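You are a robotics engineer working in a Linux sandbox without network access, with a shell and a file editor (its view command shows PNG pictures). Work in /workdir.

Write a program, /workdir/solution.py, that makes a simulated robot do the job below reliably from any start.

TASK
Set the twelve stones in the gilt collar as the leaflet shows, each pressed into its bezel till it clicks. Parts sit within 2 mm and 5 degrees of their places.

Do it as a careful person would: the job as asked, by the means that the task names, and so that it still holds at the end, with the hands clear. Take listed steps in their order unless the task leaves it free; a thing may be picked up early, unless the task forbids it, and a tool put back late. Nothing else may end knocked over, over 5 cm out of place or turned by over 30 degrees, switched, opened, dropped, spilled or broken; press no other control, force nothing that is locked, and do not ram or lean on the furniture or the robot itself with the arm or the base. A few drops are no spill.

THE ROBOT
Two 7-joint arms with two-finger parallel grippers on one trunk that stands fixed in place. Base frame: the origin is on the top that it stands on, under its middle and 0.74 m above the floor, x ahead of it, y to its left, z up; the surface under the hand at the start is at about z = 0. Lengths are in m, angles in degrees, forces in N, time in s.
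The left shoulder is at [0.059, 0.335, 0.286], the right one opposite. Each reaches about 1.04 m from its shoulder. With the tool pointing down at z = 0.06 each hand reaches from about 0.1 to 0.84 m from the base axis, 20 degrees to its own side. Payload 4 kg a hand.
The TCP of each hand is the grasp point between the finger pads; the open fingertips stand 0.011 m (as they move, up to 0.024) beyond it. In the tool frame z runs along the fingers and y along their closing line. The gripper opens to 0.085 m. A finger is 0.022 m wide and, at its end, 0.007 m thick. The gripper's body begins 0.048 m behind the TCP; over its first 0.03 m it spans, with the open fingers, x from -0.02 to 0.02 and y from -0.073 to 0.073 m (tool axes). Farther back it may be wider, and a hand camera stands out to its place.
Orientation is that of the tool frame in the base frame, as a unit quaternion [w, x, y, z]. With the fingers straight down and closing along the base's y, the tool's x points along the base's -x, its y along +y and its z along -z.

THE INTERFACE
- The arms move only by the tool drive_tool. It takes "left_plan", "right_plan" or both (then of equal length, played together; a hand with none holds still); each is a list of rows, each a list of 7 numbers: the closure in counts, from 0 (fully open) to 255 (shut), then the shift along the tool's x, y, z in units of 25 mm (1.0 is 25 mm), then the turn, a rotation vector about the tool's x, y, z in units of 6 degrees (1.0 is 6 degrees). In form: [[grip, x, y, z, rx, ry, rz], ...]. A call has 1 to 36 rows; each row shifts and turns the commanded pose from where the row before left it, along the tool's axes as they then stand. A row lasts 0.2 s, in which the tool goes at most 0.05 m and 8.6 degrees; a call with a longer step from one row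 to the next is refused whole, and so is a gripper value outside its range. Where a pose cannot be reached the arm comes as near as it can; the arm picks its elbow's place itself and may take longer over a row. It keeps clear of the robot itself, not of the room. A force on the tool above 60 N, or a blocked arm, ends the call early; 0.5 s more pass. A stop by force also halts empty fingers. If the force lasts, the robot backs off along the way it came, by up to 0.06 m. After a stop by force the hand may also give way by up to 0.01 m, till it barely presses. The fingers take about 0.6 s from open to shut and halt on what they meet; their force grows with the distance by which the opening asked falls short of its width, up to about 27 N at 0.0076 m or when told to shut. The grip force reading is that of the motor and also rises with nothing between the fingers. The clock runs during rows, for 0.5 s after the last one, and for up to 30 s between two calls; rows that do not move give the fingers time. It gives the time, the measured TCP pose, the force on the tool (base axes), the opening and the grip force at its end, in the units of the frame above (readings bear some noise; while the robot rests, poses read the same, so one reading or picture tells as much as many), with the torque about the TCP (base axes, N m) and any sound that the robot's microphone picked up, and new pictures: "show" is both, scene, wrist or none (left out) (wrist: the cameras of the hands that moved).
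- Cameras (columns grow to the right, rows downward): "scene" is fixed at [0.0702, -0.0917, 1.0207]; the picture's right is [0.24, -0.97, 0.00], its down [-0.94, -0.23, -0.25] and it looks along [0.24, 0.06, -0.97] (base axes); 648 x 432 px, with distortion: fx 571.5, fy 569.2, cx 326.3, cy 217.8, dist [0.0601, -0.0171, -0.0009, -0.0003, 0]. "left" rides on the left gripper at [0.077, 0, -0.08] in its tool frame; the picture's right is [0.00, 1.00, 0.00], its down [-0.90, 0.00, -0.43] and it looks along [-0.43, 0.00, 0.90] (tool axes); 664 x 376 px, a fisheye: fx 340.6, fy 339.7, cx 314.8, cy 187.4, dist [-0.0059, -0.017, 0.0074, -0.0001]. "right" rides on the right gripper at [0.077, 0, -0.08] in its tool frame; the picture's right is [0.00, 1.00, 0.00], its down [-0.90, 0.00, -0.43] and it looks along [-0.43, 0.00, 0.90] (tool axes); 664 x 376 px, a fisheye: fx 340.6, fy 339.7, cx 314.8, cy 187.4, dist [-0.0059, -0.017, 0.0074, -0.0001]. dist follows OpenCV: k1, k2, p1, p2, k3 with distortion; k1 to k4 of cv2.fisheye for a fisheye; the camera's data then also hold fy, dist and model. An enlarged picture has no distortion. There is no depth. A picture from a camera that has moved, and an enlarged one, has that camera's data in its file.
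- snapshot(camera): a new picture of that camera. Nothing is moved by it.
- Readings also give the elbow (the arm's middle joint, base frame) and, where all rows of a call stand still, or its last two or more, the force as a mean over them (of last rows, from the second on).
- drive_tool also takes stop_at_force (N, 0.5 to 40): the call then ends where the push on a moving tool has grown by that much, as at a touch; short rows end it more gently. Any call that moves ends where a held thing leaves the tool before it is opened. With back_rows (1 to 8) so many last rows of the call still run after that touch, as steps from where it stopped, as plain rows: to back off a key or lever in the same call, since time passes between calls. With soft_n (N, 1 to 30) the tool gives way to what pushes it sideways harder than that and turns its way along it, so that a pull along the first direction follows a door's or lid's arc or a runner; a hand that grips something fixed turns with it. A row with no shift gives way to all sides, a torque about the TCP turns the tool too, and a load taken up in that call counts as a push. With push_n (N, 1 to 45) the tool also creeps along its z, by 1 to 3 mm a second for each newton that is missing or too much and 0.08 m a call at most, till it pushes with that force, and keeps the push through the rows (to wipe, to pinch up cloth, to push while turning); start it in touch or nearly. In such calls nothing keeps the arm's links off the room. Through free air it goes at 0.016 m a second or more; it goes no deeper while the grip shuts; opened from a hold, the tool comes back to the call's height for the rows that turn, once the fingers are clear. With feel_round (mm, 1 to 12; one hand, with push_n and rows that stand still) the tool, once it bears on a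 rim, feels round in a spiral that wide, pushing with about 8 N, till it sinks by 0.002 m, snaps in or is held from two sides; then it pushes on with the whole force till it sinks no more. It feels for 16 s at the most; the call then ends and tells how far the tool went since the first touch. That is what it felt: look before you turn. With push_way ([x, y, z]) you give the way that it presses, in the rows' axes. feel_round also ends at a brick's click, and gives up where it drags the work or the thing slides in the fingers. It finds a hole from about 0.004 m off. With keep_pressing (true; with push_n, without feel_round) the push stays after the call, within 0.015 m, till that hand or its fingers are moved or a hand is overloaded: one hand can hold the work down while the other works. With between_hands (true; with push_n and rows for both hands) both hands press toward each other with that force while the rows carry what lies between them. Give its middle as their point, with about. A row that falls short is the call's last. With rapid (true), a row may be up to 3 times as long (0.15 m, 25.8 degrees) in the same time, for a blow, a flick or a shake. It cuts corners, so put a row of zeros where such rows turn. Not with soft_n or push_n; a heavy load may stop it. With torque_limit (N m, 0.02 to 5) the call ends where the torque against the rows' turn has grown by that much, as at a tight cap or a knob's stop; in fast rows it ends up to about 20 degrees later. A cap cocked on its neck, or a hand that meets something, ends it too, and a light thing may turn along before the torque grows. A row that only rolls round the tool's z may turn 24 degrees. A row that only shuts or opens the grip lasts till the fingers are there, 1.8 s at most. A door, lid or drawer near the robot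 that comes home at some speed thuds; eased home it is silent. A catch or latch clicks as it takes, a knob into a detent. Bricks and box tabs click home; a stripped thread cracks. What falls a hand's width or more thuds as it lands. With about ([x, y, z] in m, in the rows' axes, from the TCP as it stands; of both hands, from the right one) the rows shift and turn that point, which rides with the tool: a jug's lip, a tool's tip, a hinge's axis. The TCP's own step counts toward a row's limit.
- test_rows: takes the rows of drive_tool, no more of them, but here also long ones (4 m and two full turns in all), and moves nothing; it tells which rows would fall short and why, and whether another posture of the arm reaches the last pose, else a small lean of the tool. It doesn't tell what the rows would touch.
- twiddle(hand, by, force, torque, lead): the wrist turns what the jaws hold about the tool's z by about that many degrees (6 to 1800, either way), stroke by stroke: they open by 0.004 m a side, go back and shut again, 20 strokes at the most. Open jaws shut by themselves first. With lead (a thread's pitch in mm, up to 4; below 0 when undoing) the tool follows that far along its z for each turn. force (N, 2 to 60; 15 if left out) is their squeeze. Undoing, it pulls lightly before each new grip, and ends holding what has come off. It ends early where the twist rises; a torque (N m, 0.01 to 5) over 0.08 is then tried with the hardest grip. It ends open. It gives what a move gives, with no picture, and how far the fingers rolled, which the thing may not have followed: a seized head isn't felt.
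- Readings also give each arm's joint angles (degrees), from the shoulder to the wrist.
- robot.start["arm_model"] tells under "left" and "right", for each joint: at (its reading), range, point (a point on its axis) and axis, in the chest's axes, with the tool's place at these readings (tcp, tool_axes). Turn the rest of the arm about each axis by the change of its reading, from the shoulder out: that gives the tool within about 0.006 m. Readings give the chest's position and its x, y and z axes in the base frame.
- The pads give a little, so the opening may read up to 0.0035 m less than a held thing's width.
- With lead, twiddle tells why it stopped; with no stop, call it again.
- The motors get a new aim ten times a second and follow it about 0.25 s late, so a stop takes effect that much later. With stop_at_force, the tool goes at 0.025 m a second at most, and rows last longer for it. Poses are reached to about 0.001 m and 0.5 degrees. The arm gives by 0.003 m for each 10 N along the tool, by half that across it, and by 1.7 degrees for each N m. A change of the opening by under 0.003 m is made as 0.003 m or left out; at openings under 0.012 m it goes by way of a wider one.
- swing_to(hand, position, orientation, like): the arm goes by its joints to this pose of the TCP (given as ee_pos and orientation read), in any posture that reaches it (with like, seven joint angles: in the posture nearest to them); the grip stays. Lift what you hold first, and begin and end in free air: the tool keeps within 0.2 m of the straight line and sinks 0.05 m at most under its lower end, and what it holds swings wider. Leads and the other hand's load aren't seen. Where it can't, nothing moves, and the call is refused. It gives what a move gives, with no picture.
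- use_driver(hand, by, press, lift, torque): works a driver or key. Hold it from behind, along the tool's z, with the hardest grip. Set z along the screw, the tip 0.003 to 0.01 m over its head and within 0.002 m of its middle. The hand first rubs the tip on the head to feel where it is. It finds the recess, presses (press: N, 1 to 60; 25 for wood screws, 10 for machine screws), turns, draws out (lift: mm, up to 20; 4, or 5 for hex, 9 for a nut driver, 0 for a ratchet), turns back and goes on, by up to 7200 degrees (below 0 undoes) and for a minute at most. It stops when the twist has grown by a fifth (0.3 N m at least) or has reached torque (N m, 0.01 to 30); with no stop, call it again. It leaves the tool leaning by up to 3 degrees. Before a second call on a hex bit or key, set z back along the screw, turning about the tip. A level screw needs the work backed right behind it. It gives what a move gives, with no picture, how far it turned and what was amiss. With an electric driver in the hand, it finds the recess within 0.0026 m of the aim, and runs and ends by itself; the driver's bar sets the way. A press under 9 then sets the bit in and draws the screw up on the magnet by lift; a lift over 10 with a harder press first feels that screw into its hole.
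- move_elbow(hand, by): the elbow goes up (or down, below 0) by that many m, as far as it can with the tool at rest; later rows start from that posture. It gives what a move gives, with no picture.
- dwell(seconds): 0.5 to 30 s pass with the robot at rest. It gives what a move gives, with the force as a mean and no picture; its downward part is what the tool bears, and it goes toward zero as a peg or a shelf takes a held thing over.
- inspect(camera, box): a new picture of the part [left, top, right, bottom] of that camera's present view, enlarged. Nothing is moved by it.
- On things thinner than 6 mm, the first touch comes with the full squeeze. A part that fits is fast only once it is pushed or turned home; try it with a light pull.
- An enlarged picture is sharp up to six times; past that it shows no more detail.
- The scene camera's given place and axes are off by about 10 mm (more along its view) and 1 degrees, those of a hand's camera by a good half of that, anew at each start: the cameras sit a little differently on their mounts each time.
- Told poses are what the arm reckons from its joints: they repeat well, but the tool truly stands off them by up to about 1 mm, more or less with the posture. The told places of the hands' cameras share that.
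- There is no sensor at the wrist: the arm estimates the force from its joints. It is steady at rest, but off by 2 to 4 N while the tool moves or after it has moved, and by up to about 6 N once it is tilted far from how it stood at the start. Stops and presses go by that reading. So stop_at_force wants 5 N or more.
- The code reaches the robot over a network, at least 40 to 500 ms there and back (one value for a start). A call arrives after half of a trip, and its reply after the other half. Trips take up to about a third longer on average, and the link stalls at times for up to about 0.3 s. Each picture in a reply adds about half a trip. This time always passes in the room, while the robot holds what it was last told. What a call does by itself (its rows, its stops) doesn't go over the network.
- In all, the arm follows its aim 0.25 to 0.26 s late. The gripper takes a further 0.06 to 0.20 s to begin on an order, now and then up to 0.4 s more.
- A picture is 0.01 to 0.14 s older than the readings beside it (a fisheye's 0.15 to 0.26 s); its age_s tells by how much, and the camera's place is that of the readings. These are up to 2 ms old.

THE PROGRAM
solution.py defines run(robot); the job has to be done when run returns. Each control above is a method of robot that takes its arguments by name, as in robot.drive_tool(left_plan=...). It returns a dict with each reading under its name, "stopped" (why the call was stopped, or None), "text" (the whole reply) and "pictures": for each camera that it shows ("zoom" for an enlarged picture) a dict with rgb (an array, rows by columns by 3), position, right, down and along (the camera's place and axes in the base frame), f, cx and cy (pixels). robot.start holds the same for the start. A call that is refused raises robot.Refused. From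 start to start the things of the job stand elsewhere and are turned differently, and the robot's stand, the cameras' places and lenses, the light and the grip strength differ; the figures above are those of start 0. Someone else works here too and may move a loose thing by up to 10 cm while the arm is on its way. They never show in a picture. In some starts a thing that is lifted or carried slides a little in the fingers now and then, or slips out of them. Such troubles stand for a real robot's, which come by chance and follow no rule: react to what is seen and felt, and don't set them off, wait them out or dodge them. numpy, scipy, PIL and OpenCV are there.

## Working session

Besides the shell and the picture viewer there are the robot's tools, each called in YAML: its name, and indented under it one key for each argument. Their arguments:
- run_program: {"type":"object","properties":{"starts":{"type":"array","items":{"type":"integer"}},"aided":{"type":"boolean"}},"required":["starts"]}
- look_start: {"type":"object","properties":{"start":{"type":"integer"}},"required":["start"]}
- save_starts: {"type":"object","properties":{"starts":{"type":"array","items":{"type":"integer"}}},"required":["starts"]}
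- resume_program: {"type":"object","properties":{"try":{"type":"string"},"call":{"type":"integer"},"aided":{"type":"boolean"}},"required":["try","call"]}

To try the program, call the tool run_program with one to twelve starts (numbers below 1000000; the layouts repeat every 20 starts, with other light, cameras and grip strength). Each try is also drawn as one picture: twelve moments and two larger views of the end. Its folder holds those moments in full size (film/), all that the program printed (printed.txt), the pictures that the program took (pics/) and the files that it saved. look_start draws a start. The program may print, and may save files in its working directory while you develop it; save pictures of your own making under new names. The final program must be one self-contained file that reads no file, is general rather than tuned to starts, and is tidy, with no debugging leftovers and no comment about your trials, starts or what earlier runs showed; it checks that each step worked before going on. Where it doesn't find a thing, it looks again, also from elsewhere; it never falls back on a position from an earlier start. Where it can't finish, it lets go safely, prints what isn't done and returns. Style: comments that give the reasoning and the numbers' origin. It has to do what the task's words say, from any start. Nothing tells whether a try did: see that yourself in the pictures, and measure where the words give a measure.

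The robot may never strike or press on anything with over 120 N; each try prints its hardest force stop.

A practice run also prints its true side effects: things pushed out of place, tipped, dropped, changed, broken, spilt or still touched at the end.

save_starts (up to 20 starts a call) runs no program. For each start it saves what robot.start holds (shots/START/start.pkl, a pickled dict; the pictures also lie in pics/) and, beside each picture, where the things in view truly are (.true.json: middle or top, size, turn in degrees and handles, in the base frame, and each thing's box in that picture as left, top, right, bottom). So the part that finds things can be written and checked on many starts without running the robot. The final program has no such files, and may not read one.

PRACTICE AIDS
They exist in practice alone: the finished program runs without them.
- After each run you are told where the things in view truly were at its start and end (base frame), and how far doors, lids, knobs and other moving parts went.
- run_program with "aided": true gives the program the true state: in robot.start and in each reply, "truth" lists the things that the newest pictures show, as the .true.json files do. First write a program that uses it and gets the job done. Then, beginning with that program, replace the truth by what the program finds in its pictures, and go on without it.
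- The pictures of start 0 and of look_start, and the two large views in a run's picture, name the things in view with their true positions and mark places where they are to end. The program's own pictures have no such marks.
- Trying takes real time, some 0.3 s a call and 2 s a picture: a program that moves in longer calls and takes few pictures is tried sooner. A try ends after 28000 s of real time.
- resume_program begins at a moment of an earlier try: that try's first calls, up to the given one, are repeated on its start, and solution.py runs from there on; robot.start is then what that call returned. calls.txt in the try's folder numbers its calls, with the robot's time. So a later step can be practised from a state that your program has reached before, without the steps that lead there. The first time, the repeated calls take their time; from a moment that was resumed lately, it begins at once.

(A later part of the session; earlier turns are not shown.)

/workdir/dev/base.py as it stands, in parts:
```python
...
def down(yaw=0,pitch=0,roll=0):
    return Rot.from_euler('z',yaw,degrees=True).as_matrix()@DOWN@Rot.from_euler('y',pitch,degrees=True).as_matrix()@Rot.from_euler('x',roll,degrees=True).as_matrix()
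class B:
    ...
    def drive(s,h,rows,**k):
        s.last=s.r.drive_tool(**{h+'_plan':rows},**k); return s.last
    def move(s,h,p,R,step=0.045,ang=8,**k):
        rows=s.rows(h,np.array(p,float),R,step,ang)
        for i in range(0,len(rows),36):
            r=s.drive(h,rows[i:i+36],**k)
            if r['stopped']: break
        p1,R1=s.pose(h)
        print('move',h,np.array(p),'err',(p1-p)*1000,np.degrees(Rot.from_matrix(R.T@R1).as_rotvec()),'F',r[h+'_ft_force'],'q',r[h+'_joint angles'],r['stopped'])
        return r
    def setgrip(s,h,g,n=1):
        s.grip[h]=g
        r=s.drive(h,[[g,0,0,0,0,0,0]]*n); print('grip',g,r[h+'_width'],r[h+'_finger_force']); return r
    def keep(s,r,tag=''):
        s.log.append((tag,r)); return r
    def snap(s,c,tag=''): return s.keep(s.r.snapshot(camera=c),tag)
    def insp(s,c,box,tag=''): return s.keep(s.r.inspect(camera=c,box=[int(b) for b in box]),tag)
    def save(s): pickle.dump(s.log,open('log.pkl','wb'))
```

View /workdir/runs/003_start0/film.png

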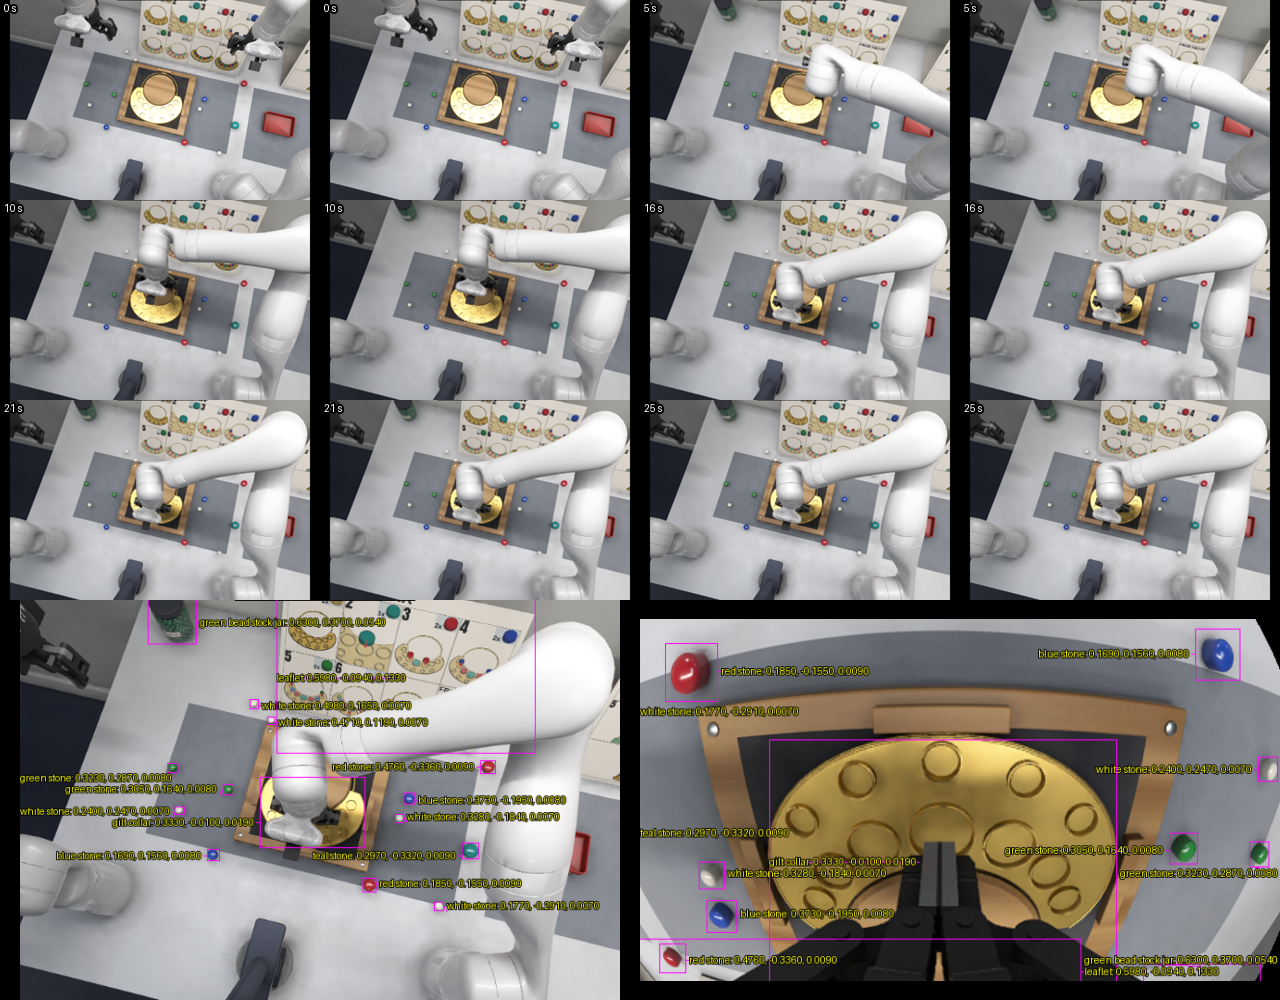

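View /workdir/runs/003_start0/pics/005_zoom.png

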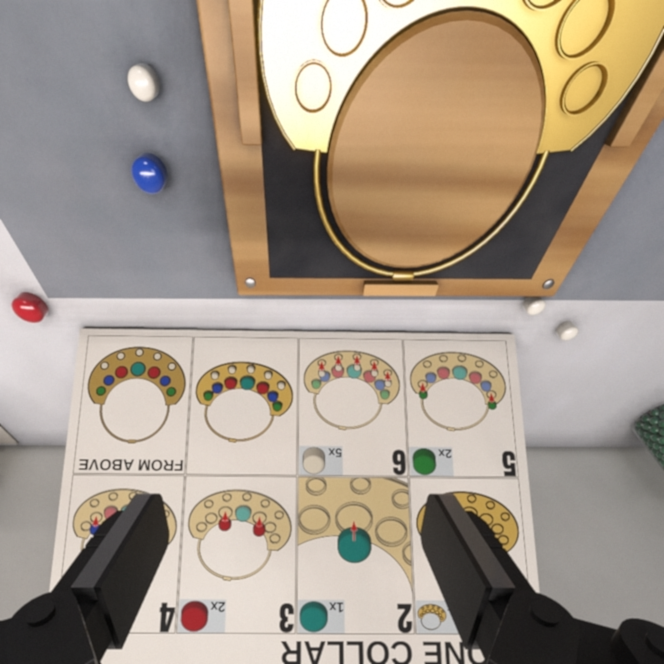

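View /workdir/runs/003_start0/pics/010_zoom.png

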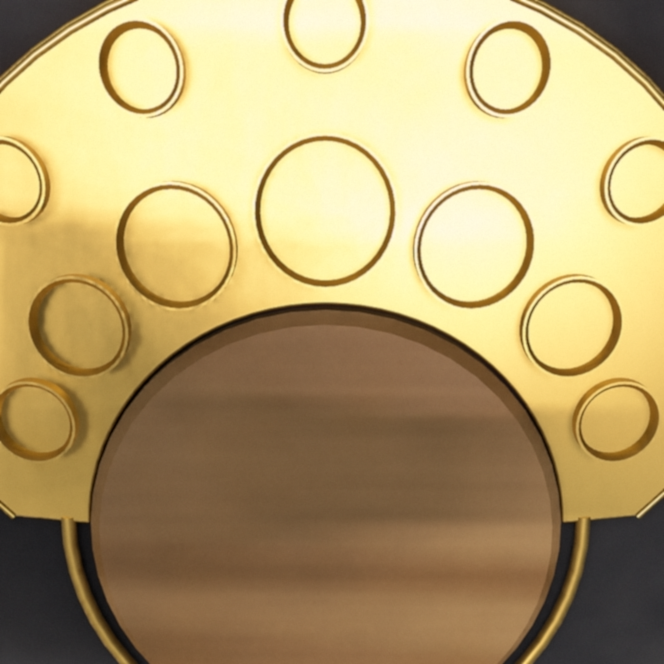

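View /workdir/runs/003_start0/pics/014_zoom.png

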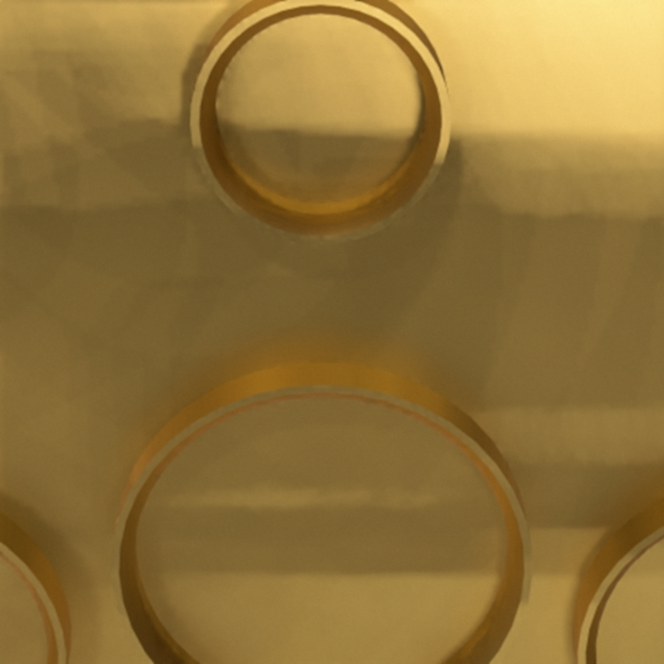

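View /workdir/runs/003_start0/pics/025_right.png

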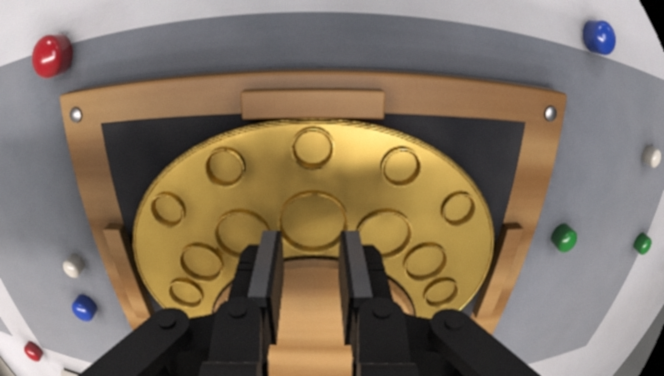

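```bash
cd /workdir; cat > dev/e2.py <<'E'
CAM=np.array([0.077,0,-0.08])
def lookat(target,dist,yaw,pitch):
    R=down(yaw,pitch); al=R@np.array([-0.431,0,0.902])
    return np.array(target)-al*dist-R@CAM,R
def run(robot):
    b=B(robot)
    b.move('left',[0.35,0.4,0.3],down())
    h='right'
    C=np.array([0.333,-0.01,0.02])
    for yaw,pitch,dist,off in [(0,25,0.30,0),(0,0,0.3,0),(45,10,0.28,0),(90,25,0.28,0),(90,0,0.25,0),(135,10,0.28,0),(180,15,0.28,0),(90,10,0.3,0),(0,10,0.3,0),(-45,10,0.28,0),(-70,10,0.28,0)]:
        p,R=lookat(C,dist,yaw,pitch)
        b.move(h,p,R)
        b.drive(h,[[0,0,0,0,0,0,0]]*2)
        b.keep(b.last,'state')
        b.snap(h,'full')
        b.insp(h,[315-170,187-170,315+170,187+170],'z')
    for yaw,pitch,dist,t in [(0,25,0.17,(0.27,-0.01)),(0,25,0.17,(0.29,0.05)),(0,25,0.17,(0.29,-0.07)),(0,-15,0.17,(0.27,-0.01)),(90,-15,0.17,(0.29,-0.07)),(90,25,0.17,(0.29,-0.07)),(90,25,0.17,(0.29,0.05))]:
        p,R=lookat([t[0],t[1],0.02],dist,yaw,pitch)
        b.move(h,p,R)
        b.drive(h,[[0,0,0,0,0,0,0]]*2)
        b.keep(b.last,'state')
        b.snap(h,'full')
        b.insp(h,[315-100,187-100,315+100,187+100],'z')
    b.move(h,[0.3,-0.1,0.1],down(0))
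    b.setgrip(h,255)
    for name,x,y in [('mat',0.26,-0.2),('table',0.17,-0.22),('frame',0.25,-0.13),('plate',0.255,-0.035),('disc',0.36,-0.01),('white',0.328,-0.184),('blue',0.373,-0.195),('red',0.185,-0.155),('teal',0.297,-0.332)]:
        b.move(h,[x,y,0.075],down(0))
        r=b.move(h,[x,y,0.015],down(0),step=0.002,stop_at_force=6)
        print(name,r[h+'_ee_pos'],r[h+'_ft_force'],r['stopped']); 
        if name=='mat': print(r['text'])
        b.move(h,[x,y,0.075],down(0))
    b.save()
E
cat dev/base.py dev/e2.py > solution.py
```

```text
(no output)
```

run_program:
  starts: [0]
  aided: false

```text
start 0: the program ran to its end; ended at 157 s after 105 calls; force stops 0; side effects: none; picture: runs/004_start0/film.png
truly, at the start (base frame, m): teal stone middle [0.297, -0.332, 0.009], turned -15.0 degrees; red stone middle [0.476, -0.336, 0.009], turned -23.0 degrees; blue stone middle [0.169, 0.156, 0.008], turned 24.0 degrees; green stone middle [0.323, 0.287, 0.008], turned 3.0 degrees; red stone middle [0.185, -0.155, 0.009], turned 129.0 degrees; blue stone middle [0.373, -0.195, 0.008], turned 179.0 degrees; green stone middle [0.305, 0.164, 0.008], turned -36.0 degrees; white stone middle [0.24, 0.247, 0.007], turned 58.0 degrees; white stone middle [0.498, 0.165, 0.007], turned -138.0 degrees; white stone middle [0.328, -0.184, 0.007], turned -151.0 degrees; white stone middle [0.177, -0.291, 0.007], turned 1.0 degrees; white stone middle [0.471, 0.119, 0.007], turned -5.0 degrees; leaflet middle [0.598, -0.094, 0.133], turned -91.0 degrees; scrap tray middle [0.34, -0.49, 0.012], turned -90.0 degrees; green bead stock jar middle [0.63, 0.37, 0.054], turned -94.0 degrees; gilt collar middle [0.333, -0.01, 0.019], turned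 -90.0 degrees
truly, at the end (base frame, m): teal stone middle [0.297, -0.332, 0.009], turned -15.0 degrees; red stone middle [0.476, -0.336, 0.009], turned -23.0 degrees; blue stone middle [0.169, 0.156, 0.008], turned 24.0 degrees; green stone middle [0.323, 0.287, 0.008], turned 3.0 degrees; red stone middle [0.185, -0.155, 0.009], turned 129.0 degrees; blue stone middle [0.373, -0.195, 0.008], turned 179.0 degrees; green stone middle [0.305, 0.164, 0.008], turned -36.0 degrees; white stone middle [0.24, 0.247, 0.007], turned 58.0 degrees; white stone middle [0.498, 0.165, 0.007], turned -138.0 degrees; white stone middle [0.328, -0.184, 0.007], turned -151.0 degrees; white stone middle [0.177, -0.291, 0.007], turned 1.0 degrees; white stone middle [0.471, 0.119, 0.007], turned -5.0 degrees; scrap tray middle [0.34, -0.49, 0.012], turned -90.0 degrees; gilt collar middle [0.333, -0.011, 0.019], turned -90.0 degrees; brass bell middle [0.31, -0.69, 0.077], turned -90.0 degrees; green bead stock jar middle [0.63, 0.37, 0.054], turned -94.0 degrees
ve right [ 0.328 -0.184  0.015] err [ 0.3  1.5 23.5] [0.     0.1146 0.    ] F [1.2, 1.9, 0.7] q [-17.5, 60.8, -75.0, 130.7, 75.1, 60.7, 74.7] stopped in row 20 (right hand): the force on the tool changed by as much as was asked; the commanded pose now lies on the row's line, as far along as the tool got
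white [0.3283, -0.1825, 0.0385] [1.2, 1.9, 0.7] stopped in row 20 (right hand): the force on the tool changed by as much as was asked; the commanded pose now lies on the row's line, as far along as the tool got
move right [ 0.328 -0.184  0.075] err [ 0.5 -1.1 -0.4] [0.     0.1146 0.    ] F [0.6, 1.5, -0.4] q [-20.6, 56.6, -80.3, 129.3, 67.6, 62.8, 79.8] None
move right [ 0.373 -0.195  0.075] err [-1.3 -1.6 -0.4] [-0.2292 -0.2292  0.    ] F [-0.5, 1.5, 0.5] q [-24.2, 59.1, -80.0, 123.4, 68.0, 65.8, 88.3] None
move right [ 0.373 -0.195  0.015] err [-0.8 -0.2 25. ] [-0.2292 -0.3438 -0.1146] F [2.3, 1.1, 0.5] q [-21.9, 62.2, -74.8, 124.9, 74.0, 62.6, 84.6] stopped in row 20 (right hand): the force on the tool changed by as much as was asked; the commanded pose now lies on the row's line, as far along as the tool got
blue [0.3722, -0.1952, 0.04] [2.3, 1.1, 0.5] stopped in row 20 (right hand): the force on the tool changed by as much as was asked; the commanded pose now lies on the row's line, as far along as the tool got
move right [ 0.373 -0.195  0.075] err [ 0.  -0.1 -0.3] [0.4584 0.1146 0.3438] F [0.5, 1.4, 0.9] q [-23.3, 58.4, -78.8, 122.7, 67.1, 65.4, 88.5] None
move right [ 0.185 -0.155  0.075] err [-0.4 -1.1  1. ] [ 0.     -0.1146  0.1146] F [2.2, 2.8, 0.8] q [2.3, 47.1, -80.9, 144.8, 67.8, 51.5, 44.2] None
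move right [ 0.185 -0.155  0.015] err [ 0.7  1.  46.2] [-0.1146  0.3438  0.1146] F [0.4, 1.4, 0.8] q [3.6, 58.8, -86.3, 145.3, 73.7, 62.5, 36.0] None
red [0.1857, -0.154, 0.0612] [0.4, 1.4, 0.8] None
move right [ 0.185 -0.155  0.075] err [ 1.6  0.2 -0.1] [ 0.3438  0.     -0.2292] F [-0.2, 2.2, -0.3] q [2.2, 56.9, -89.0, 144.2, 69.5, 63.4, 39.2] None
move right [ 0.297 -0.332  0.075] err [-99.5 160.3   0.4] [ 0.4584  0.1146 -0.3438] F [1.0, 1.8, -1.9] q [-3.3, 52.8, -86.2, 145.2, 68.8, 58.4, 45.9] None
move right [ 0.297 -0.332  0.015] err [-72.4 129.1  50.3] [ 1.0313  1.0313 -0.3438] F [0.0, 2.4, 0.2] q [-12.9, 57.1, -86.2, 145.3, 71.0, 61.7, 54.4] None
teal [0.2246, -0.2029, 0.0653] [0.0, 2.4, 0.2] None
move right [ 0.297 -0.332  0.075] err [-0.8 -1.4  0.1] [0.     0.3438 0.4584] F [0.5, 0.8, -1.1] q [-52.5, 59.8, -89.6, 140.8, 69.7, 66.8, 95.8] None
```

```bash
cd /workdir; cat runs/004_start0/printed.txt | cut -c1-220
```

```text
move left [0.35 0.4  0.3 ] err [0.1 0.  0.4] [ 0.2292 -0.1146 -0.1146] F [0.9, -0.7, -0.2] q [-90.1, 15.2, -90.8, 106.6, 15.7, 74.1, 174.9] None
move right [ 0.3662 -0.01    0.2148] err [ 0.5489 -1.4    -0.5452] [ 0.199  -0.0419  0.1615] F [-0.3, 1.6, 0.9] q [5.3, 55.3, -69.9, 75.1, 27.7, 91.2, 109.6] None
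move right [ 0.2807 -0.01    0.2106] err [-0.4 -0.3  0. ] [-0.3438 -0.1146 -0.3438] F [1.3, 2.6, 0.7] q [8.9, 34.4, -70.9, 104.2, 35.4, 67.3, 89.0] None
move right [ 0.3238 -0.0192  0.1975] err [0.0289 0.1289 0.0766] [-0.1773 -0.0098  0.1429] F [0.7, 1.4, 0.9] q [9.0, 50.4, -77.0, 91.9, 42.5, 85.5, 133.7] None
move right [0.333  0.0233 0.1949] err [-0.2     0.4605 -0.7524] [-0.1057  0.339  -0.2726] F [1.7, -0.3, -0.7] q [30.4, 61.0, -74.3, 73.0, 54.0, 110.2, 171.8] None
move right [ 0.333  -0.0407  0.1655] err [-0.7  -0.85  0.3 ] [ 0.3239 -0.3239  0.081 ] F [1.2, 0.5, 0.4] q [-0.4, 57.4, -90.4, 107.1, 58.9, 81.0, 165.6] None
move right [ 0.3422 -0.0192  0.1975] err [ -5.4289 -10.0711 -14.7234] [-1.4486 -4.1502 19.571 ] F [1.5, 0.1, -0.8] q [12.6, 79.4, -115.1, 102.0, 74.1, 117.3, 175.5] None
move right [ 0.3305 -0.01    0.198 ] err [  5.3702 -19.4    -15.1854] [-10.484   -7.5679  63.882 ] F [2.2, -0.5, -0.7] q [12.6, 79.2, -115.0, 102.2, 74.0, 117.2, 175.2] None
move right [ 0.333  -0.0284  0.2168] err [-0.3     0.6081  0.3138] [0.0808 0.1467 0.0071] F [-0.2, 3.4, 0.1] q [11.2, 63.4, -98.7, 92.6, 59.8, 106.2, 162.0] None
move right [ 0.3146 -0.01    0.2168] err [ 0.5081 -0.6    -0.0862] [ 0.0842 -0.2442  0.3526] F [0.9, 1.2, -0.5] q [3.3, 52.1, -85.1, 93.4, 42.4, 83.8, 87.8] None
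move right [ 0.3238 -0.0008  0.1975] err [-0.2711  0.2711  0.1766] [ 0.2647  0.2011 -0.1352] F [-0.6, 2.5, 0.7] q [0.0, 44.6, -75.6, 99.8, 36.9, 66.6, 51.3] None
move right [0.3285 0.0023 0.1975] err [ 0.1639 -0.3646  0.0766] [0.0852 0.1501 0.227 ] F [2.2, 2.0, 0.1] q [0.1, 38.2, -70.0, 103.3, 33.6, 58.3, 29.6] None
move right [ 0.3044 -0.01    0.0849] err [-0.0754  0.      0.0078] [ 0.0744 -0.1785 -0.3355] F [0.4, 2.2, 2.5] q [3.4, 71.1, -78.2, 94.3, 46.1, 77.1, 92.4] None
move right [0.3244 0.05   0.0849] err [ 0.1246  0.4    -0.5922] [0.2236 0.4055 0.0496] F [0.2, 2.3, -0.2] q [11.7, 73.1, -76.3, 81.2, 45.2, 81.2, 95.2] None
move right [ 0.3244 -0.07    0.0849] err [-0.1754 -0.5     0.6078] [-0.0871  0.07   -0.1367] F [1.0, 1.3, -0.9] q [-5.5, 70.4, -78.8, 98.4, 46.1, 78.3, 96.8] None
move right [ 0.2546 -0.01    0.0918] err [0.1789 0.3    0.2936] [ 0.2273 -0.1741 -0.0299] F [1.3, 0.5, 0.3] q [26.6, 46.7, -66.8, 122.7, 70.9, 62.7, 44.1] None
move right [ 0.29   -0.0854  0.0918] err [ 0.4     0.1789 -0.7064] [ 0.0317 -0.4464  0.2411] F [0.2, 3.6, 0.1] q [-14.9, 68.6, -94.5, 133.0, 78.9, 65.1, 150.4] None
move right [ 0.29   -0.0356  0.0849] err [-0.2     0.4246 -0.7922] [0.2373 0.2422 0.0526] F [1.4, 0.4, -0.3] q [24.8, 67.5, -73.8, 96.2, 58.4, 95.9, 156.7] None
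move right [0.29   0.0844 0.0849] err [-0.7     0.0246 -0.1922] [-0.0791  0.4003 -0.0175] F [1.5, 0.6, 0.2] q [39.9, 72.3, -70.8, 70.4, 59.9, 103.3, 164.9] None
move right [ 0.3 -0.1  0.1] err [ 0.1 -0.3  0.5] [ 0.2292  0.3438 -0.3438] F [1.4, 0.5, 0.2] q [-2.8, 45.1, -70.8, 122.6, 54.6, 54.9, 80.1] None
grip 255 0.0 22.2
move right [ 0.26  -0.2    0.075] err [-0.2  0.6  0.3] [-0.1146 -0.3438  0.2292] F [1.9, 2.7, 0.2] q [-15.9, 40.9, -71.0, 141.0, 63.9, 43.8, 74.6] None
move right [ 0.26  -0.2    0.015] err [-0.2  0.9  9.1] [-0.1146 -0.2292  0.2292] F [-1.0, 0.8, -0.5] q [-6.8, 48.0, -58.5, 143.8, 83.0, 39.8, 58.5] stopped in row 29 (right hand): the force on the tool changed by as much
mat [0.2598, -0.1991, 0.0241] [-1.0, 0.8, -0.5] stopped in row 29 (right hand): the force on the tool changed by as much as was asked; the commanded pose now lies on the row's line, as far along as the tool got
time_s: 96.5
left_ee_pos: [0.3499, 0.3997, 0.3]
left_orientation: [0.0, -0.001, 1.0, 0.0]
left_ft_force: [1.4, -0.3, -0.3]
left_ft_torque: [0.14, 0.23, -0.14]
left_width: 0.0852
left_finger_force: 0.1
left_joint angles: [-89.7, 15.1, -90.5, 106.5, 15.7, 74.2, 174.6]
left_elbow: [0.0492, 0.4331, 0.6939]
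right_ee_pos: [0.2598, -0.1991, 0.0241]
right_orientation: [0.002, 0.002, 1.0, 0.001]
right_ft_force: [-1.0, 0.8, -0.5]
right_ft_torque: [-0.21, -0.03, 0.14]
right_width: 0.0
right_finger_force: 21.2
right_joint angles: [-6.8, 48.0, -58.5, 143.8, 83.0, 39.8, 58.5]
right_elbow: [0.3659, -0.375, 0.571]
right joints allow a turn about the tool's z of: [360.0, -120.0]
chest position: [-0.0001, -0.0, 0.2859]
chest axes: [[1.0, 0.0, 0.0], [0.0, 1.0, 0.0], [0.0, 0.0, 1.0]]
stopped in row 29 (right hand): the force on the tool changed by as much as was asked; the commanded pose now lies on the row's line, as far along as the tool got
move right [ 0.26  -0.2    0.075] err [ 0.2 -0.1  0.4] [ 0.      0.1146 -0.3438] F [1.8, 1.0, 0.1] q [-15.8, 40.3, -69.9, 140.6, 62.6, 43.1, 77.1] None
move right [ 0.17  -0.22   0.075] err [59.9 13.6  0.9] [ 0.2292  0.3438 -0.3438] F [0.8, 0.6, 0.2] q [-16.6, 52.6, -86.1, 145.0, 68.5, 58.1, 59.6] None
move right [ 0.17  -0.22   0.015] err [57.1 14.2 56.6] [ 0.3438  0.8021 -0.3438] F [1.1, 1.9, 1.4] q [-15.5, 54.4, -86.2, 145.2, 69.5, 59.3, 57.8] None
table [0.2271, -0.2058, 0.0716] [1.1, 1.9, 1.4] None
move right [ 0.17  -0.22   0.075] err [56.2 14.7 -2.4] [ 0.5729  1.1459 -0.3438] F [2.3, 2.6, 1.3] q [-15.6, 54.5, -86.4, 144.8, 68.6, 59.5, 58.4] None
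move right [ 0.25  -0.13   0.075] err [-0.3 -0.1 -0.7] [0.3438 0.     0.2292] F [0.8, 0.9, -0.5] q [-3.6, 55.1, -81.5, 134.2, 68.0, 61.1, 57.7] None
move right [ 0.25  -0.13   0.015] err [ 0.1 -0.2 24.9] [0.2292 0.     0.2292] F [0.3, 3.2, 0.1] q [-0.6, 59.3, -75.7, 136.1, 76.2, 59.1, 52.1] stopped in row 19 (right hand): the force on the tool changed by as much as w
frame [0.2501, -0.1302, 0.0399] [0.3, 3.2, 0.1] stopped in row 19 (right hand): the force on the tool changed by as much as was asked; the commanded pose now lies on the row's line, as far along as the tool got
move right [ 0.25  -0.13   0.075] err [-0.7 -0.4  0. ] [-0.4584  0.     -0.3438] F [-0.1, 2.0, -0.2] q [-4.2, 55.0, -81.8, 134.7, 68.3, 60.6, 58.1] None
move right [ 0.255 -0.035  0.075] err [ 0.4  0.3 -0.5] [0.3438 0.1146 0.2292] F [-0.1, 2.3, 0.2] q [10.6, 58.3, -77.4, 120.3, 66.2, 65.0, 58.0] None
move right [ 0.255 -0.035  0.015] err [ 0.2  0.2 27.9] [0.1146 0.1146 0.2292] F [1.3, 1.0, 1.4] q [12.3, 60.9, -73.1, 121.9, 71.5, 61.8, 54.8] stopped in row 18 (right hand): the force on the tool changed by as much as w
plate [0.2552, -0.0348, 0.0429] [1.3, 1.0, 1.4] stopped in row 18 (right hand): the force on the tool changed by as much as was asked; the commanded pose now lies on the row's line, as far along as the tool got
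move right [ 0.255 -0.035  0.075] err [ 0.7 -0.3  0.3] [-0.2292 -0.1146 -0.4584] F [1.2, -0.3, 0.3] q [10.4, 57.5, -77.0, 120.9, 66.3, 63.9, 58.5] None
move right [ 0.36  -0.01   0.075] err [ 0.2 -0.9  0.1] [-0.1146 -0.1146  0.1146] F [1.1, 1.8, -0.1] q [6.0, 62.5, -75.2, 104.9, 65.9, 70.1, 76.9] None
move right [ 0.36  -0.01   0.015] err [ 0.3 -0.4 33. ] [-0.1146 -0.2292  0.    ] F [-0.4, 2.2, 1.7] q [7.0, 64.6, -72.4, 106.0, 68.8, 67.5, 75.2] stopped in row 16 (right hand): the force on the tool changed by as much a
disc [0.3603, -0.0104, 0.048] [-0.4, 2.2, 1.7] stopped in row 16 (right hand): the force on the tool changed by as much as was asked; the commanded pose now lies on the row's line, as far along as the tool got
move right [ 0.36  -0.01   0.075] err [-0.6  0.3  0.6] [0.3438 0.1146 0.    ] F [1.4, 0.2, -1.5] q [6.7, 62.1, -74.4, 104.2, 64.9, 70.2, 77.5] None
move right [ 0.328 -0.184  0.075] err [ 0.5  0.3 -0.4] [0.     0.1146 0.    ] F [1.1, 3.5, 2.3] q [-20.4, 57.4, -80.9, 129.1, 68.0, 63.7, 79.2] None
move right [ 0.328 -0.184  0.015] err [ 0.3  1.5 23.5] [0.     0.1146 0.    ] F [1.2, 1.9, 0.7] q [-17.5, 60.8, -75.0, 130.7, 75.1, 60.7, 74.7] stopped in row 20 (right hand): the force on the tool changed by as much as 
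white [0.3283, -0.1825, 0.0385] [1.2, 1.9, 0.7] stopped in row 20 (right hand): the force on the tool changed by as much as was asked; the commanded pose now lies on the row's line, as far along as the tool got
move right [ 0.328 -0.184  0.075] err [ 0.5 -1.1 -0.4] [0.     0.1146 0.    ] F [0.6, 1.5, -0.4] q [-20.6, 56.6, -80.3, 129.3, 67.6, 62.8, 79.8] None
move right [ 0.373 -0.195  0.075] err [-1.3 -1.6 -0.4] [-0.2292 -0.2292  0.    ] F [-0.5, 1.5, 0.5] q [-24.2, 59.1, -80.0, 123.4, 68.0, 65.8, 88.3] None
move right [ 0.373 -0.195  0.015] err [-0.8 -0.2 25. ] [-0.2292 -0.3438 -0.1146] F [2.3, 1.1, 0.5] q [-21.9, 62.2, -74.8, 124.9, 74.0, 62.6, 84.6] stopped in row 20 (right hand): the force on the tool changed by as much 
blue [0.3722, -0.1952, 0.04] [2.3, 1.1, 0.5] stopped in row 20 (right hand): the force on the tool changed by as much as was asked; the commanded pose now lies on the row's line, as far along as the tool got
move right [ 0.373 -0.195  0.075] err [ 0.  -0.1 -0.3] [0.4584 0.1146 0.3438] F [0.5, 1.4, 0.9] q [-23.3, 58.4, -78.8, 122.7, 67.1, 65.4, 88.5] None
move right [ 0.185 -0.155  0.075] err [-0.4 -1.1  1. ] [ 0.     -0.1146  0.1146] F [2.2, 2.8, 0.8] q [2.3, 47.1, -80.9, 144.8, 67.8, 51.5, 44.2] None
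move right [ 0.185 -0.155  0.015] err [ 0.7  1.  46.2] [-0.1146  0.3438  0.1146] F [0.4, 1.4, 0.8] q [3.6, 58.8, -86.3, 145.3, 73.7, 62.5, 36.0] None
red [0.1857, -0.154, 0.0612] [0.4, 1.4, 0.8] None
move right [ 0.185 -0.155  0.075] err [ 1.6  0.2 -0.1] [ 0.3438  0.     -0.2292] F [-0.2, 2.2, -0.3] q [2.2, 56.9, -89.0, 144.2, 69.5, 63.4, 39.2] None
move right [ 0.297 -0.332  0.075] err [-99.5 160.3   0.4] [ 0.4584  0.1146 -0.3438] F [1.0, 1.8, -1.9] q [-3.3, 52.8, -86.2, 145.2, 68.8, 58.4, 45.9] None
move right [ 0.297 -0.332  0.015] err [-72.4 129.1  50.3] [ 1.0313  1.0313 -0.3438] F [0.0, 2.4, 0.2] q [-12.9, 57.1, -86.2, 145.3, 71.0, 61.7, 54.4] None
teal [0.2246, -0.2029, 0.0653] [0.0, 2.4, 0.2] None
move right [ 0.297 -0.332  0.075] err [-0.8 -1.4  0.1] [0.     0.3438 0.4584] F [0.5, 0.8, -1.1] q [-52.5, 59.8, -89.6, 140.8, 69.7, 66.8, 95.8] None
```

```bash
cd /workdir; cat > dev/cam.py <<'E'
import numpy as np, cv2
def project(pic,P):
    P=np.asarray(P,float)
    d=P-np.array(pic['position'])
    M=np.array([pic['right'],pic['down'],pic['along']])
    c=d@M.T
    x,y,z=c[...,0],c[...,1],c[...,2]
    m=pic.get('model')
    f=pic['f']; fy=pic.get('fy',f)
    if m=='fisheye':
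        r=np.hypot(x,y)+1e-12; th=np.arctan2(r,z); k=pic['dist']
        s=th*(1+k[0]*th**2+k[1]*th**4+k[2]*th**6+k[3]*th**8)/r
        u,v=x*s,y*s
    else:
        z=np.maximum(z,1e-6);u,v=x/z,y/z
        if m=='radial':
            k1,k2,p1,p2,k3=pic['dist']; r2=u*u+v*v; s=1+k1*r2+k2*r2**2+k3*r2**3
            u,v=u*s+2*p1*u*v+p2*(r2+2*u*u),v*s+p1*(r2+2*v*v)+2*p2*u*v
    return np.stack([f*u+pic['cx'],fy*v+pic['cy']],-1)
def topview(pic,x0,x1,y0,y1,z,res):
    xs=np.arange(x1,x0,-res); ys=np.arange(y1,y0,-res)
    X,Y=np.meshgrid(xs,ys,indexing='ij')
    uv=project(pic,np.stack([X,Y,np.full_like(X,z)],-1)).astype(np.float32)
    return cv2.remap(pic['rgb'],uv[...,0],uv[...,1],cv2.INTER_CUBIC)
E
cat > tmp/a.py <<'E'
import sys; sys.path.insert(0,'/workdir/dev')
from cam import *
import pickle
L=pickle.load(open('/workdir/runs/004_start0/log.pkl','rb'))
Z=[r['pictures']['zoom'] for t,r in L if t=='z']
ims=[topview(p,0.19,0.48,-0.155,0.135,0.023,0.00065)[:,:,::-1] for p in Z[:12]]
cv2.imwrite('/workdir/tmp/a.png',np.vstack([np.hstack(ims[i:i+4]) for i in (0,4,8)]))
ims=[p['rgb'][:,:,::-1] for p in Z[11:17]]
cv2.imwrite('/workdir/tmp/b.png',np.vstack([np.hstack(ims[i:i+3]) for i in (0,3)]))
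E
python3 tmp/a.py
```

```text
(no output)
```

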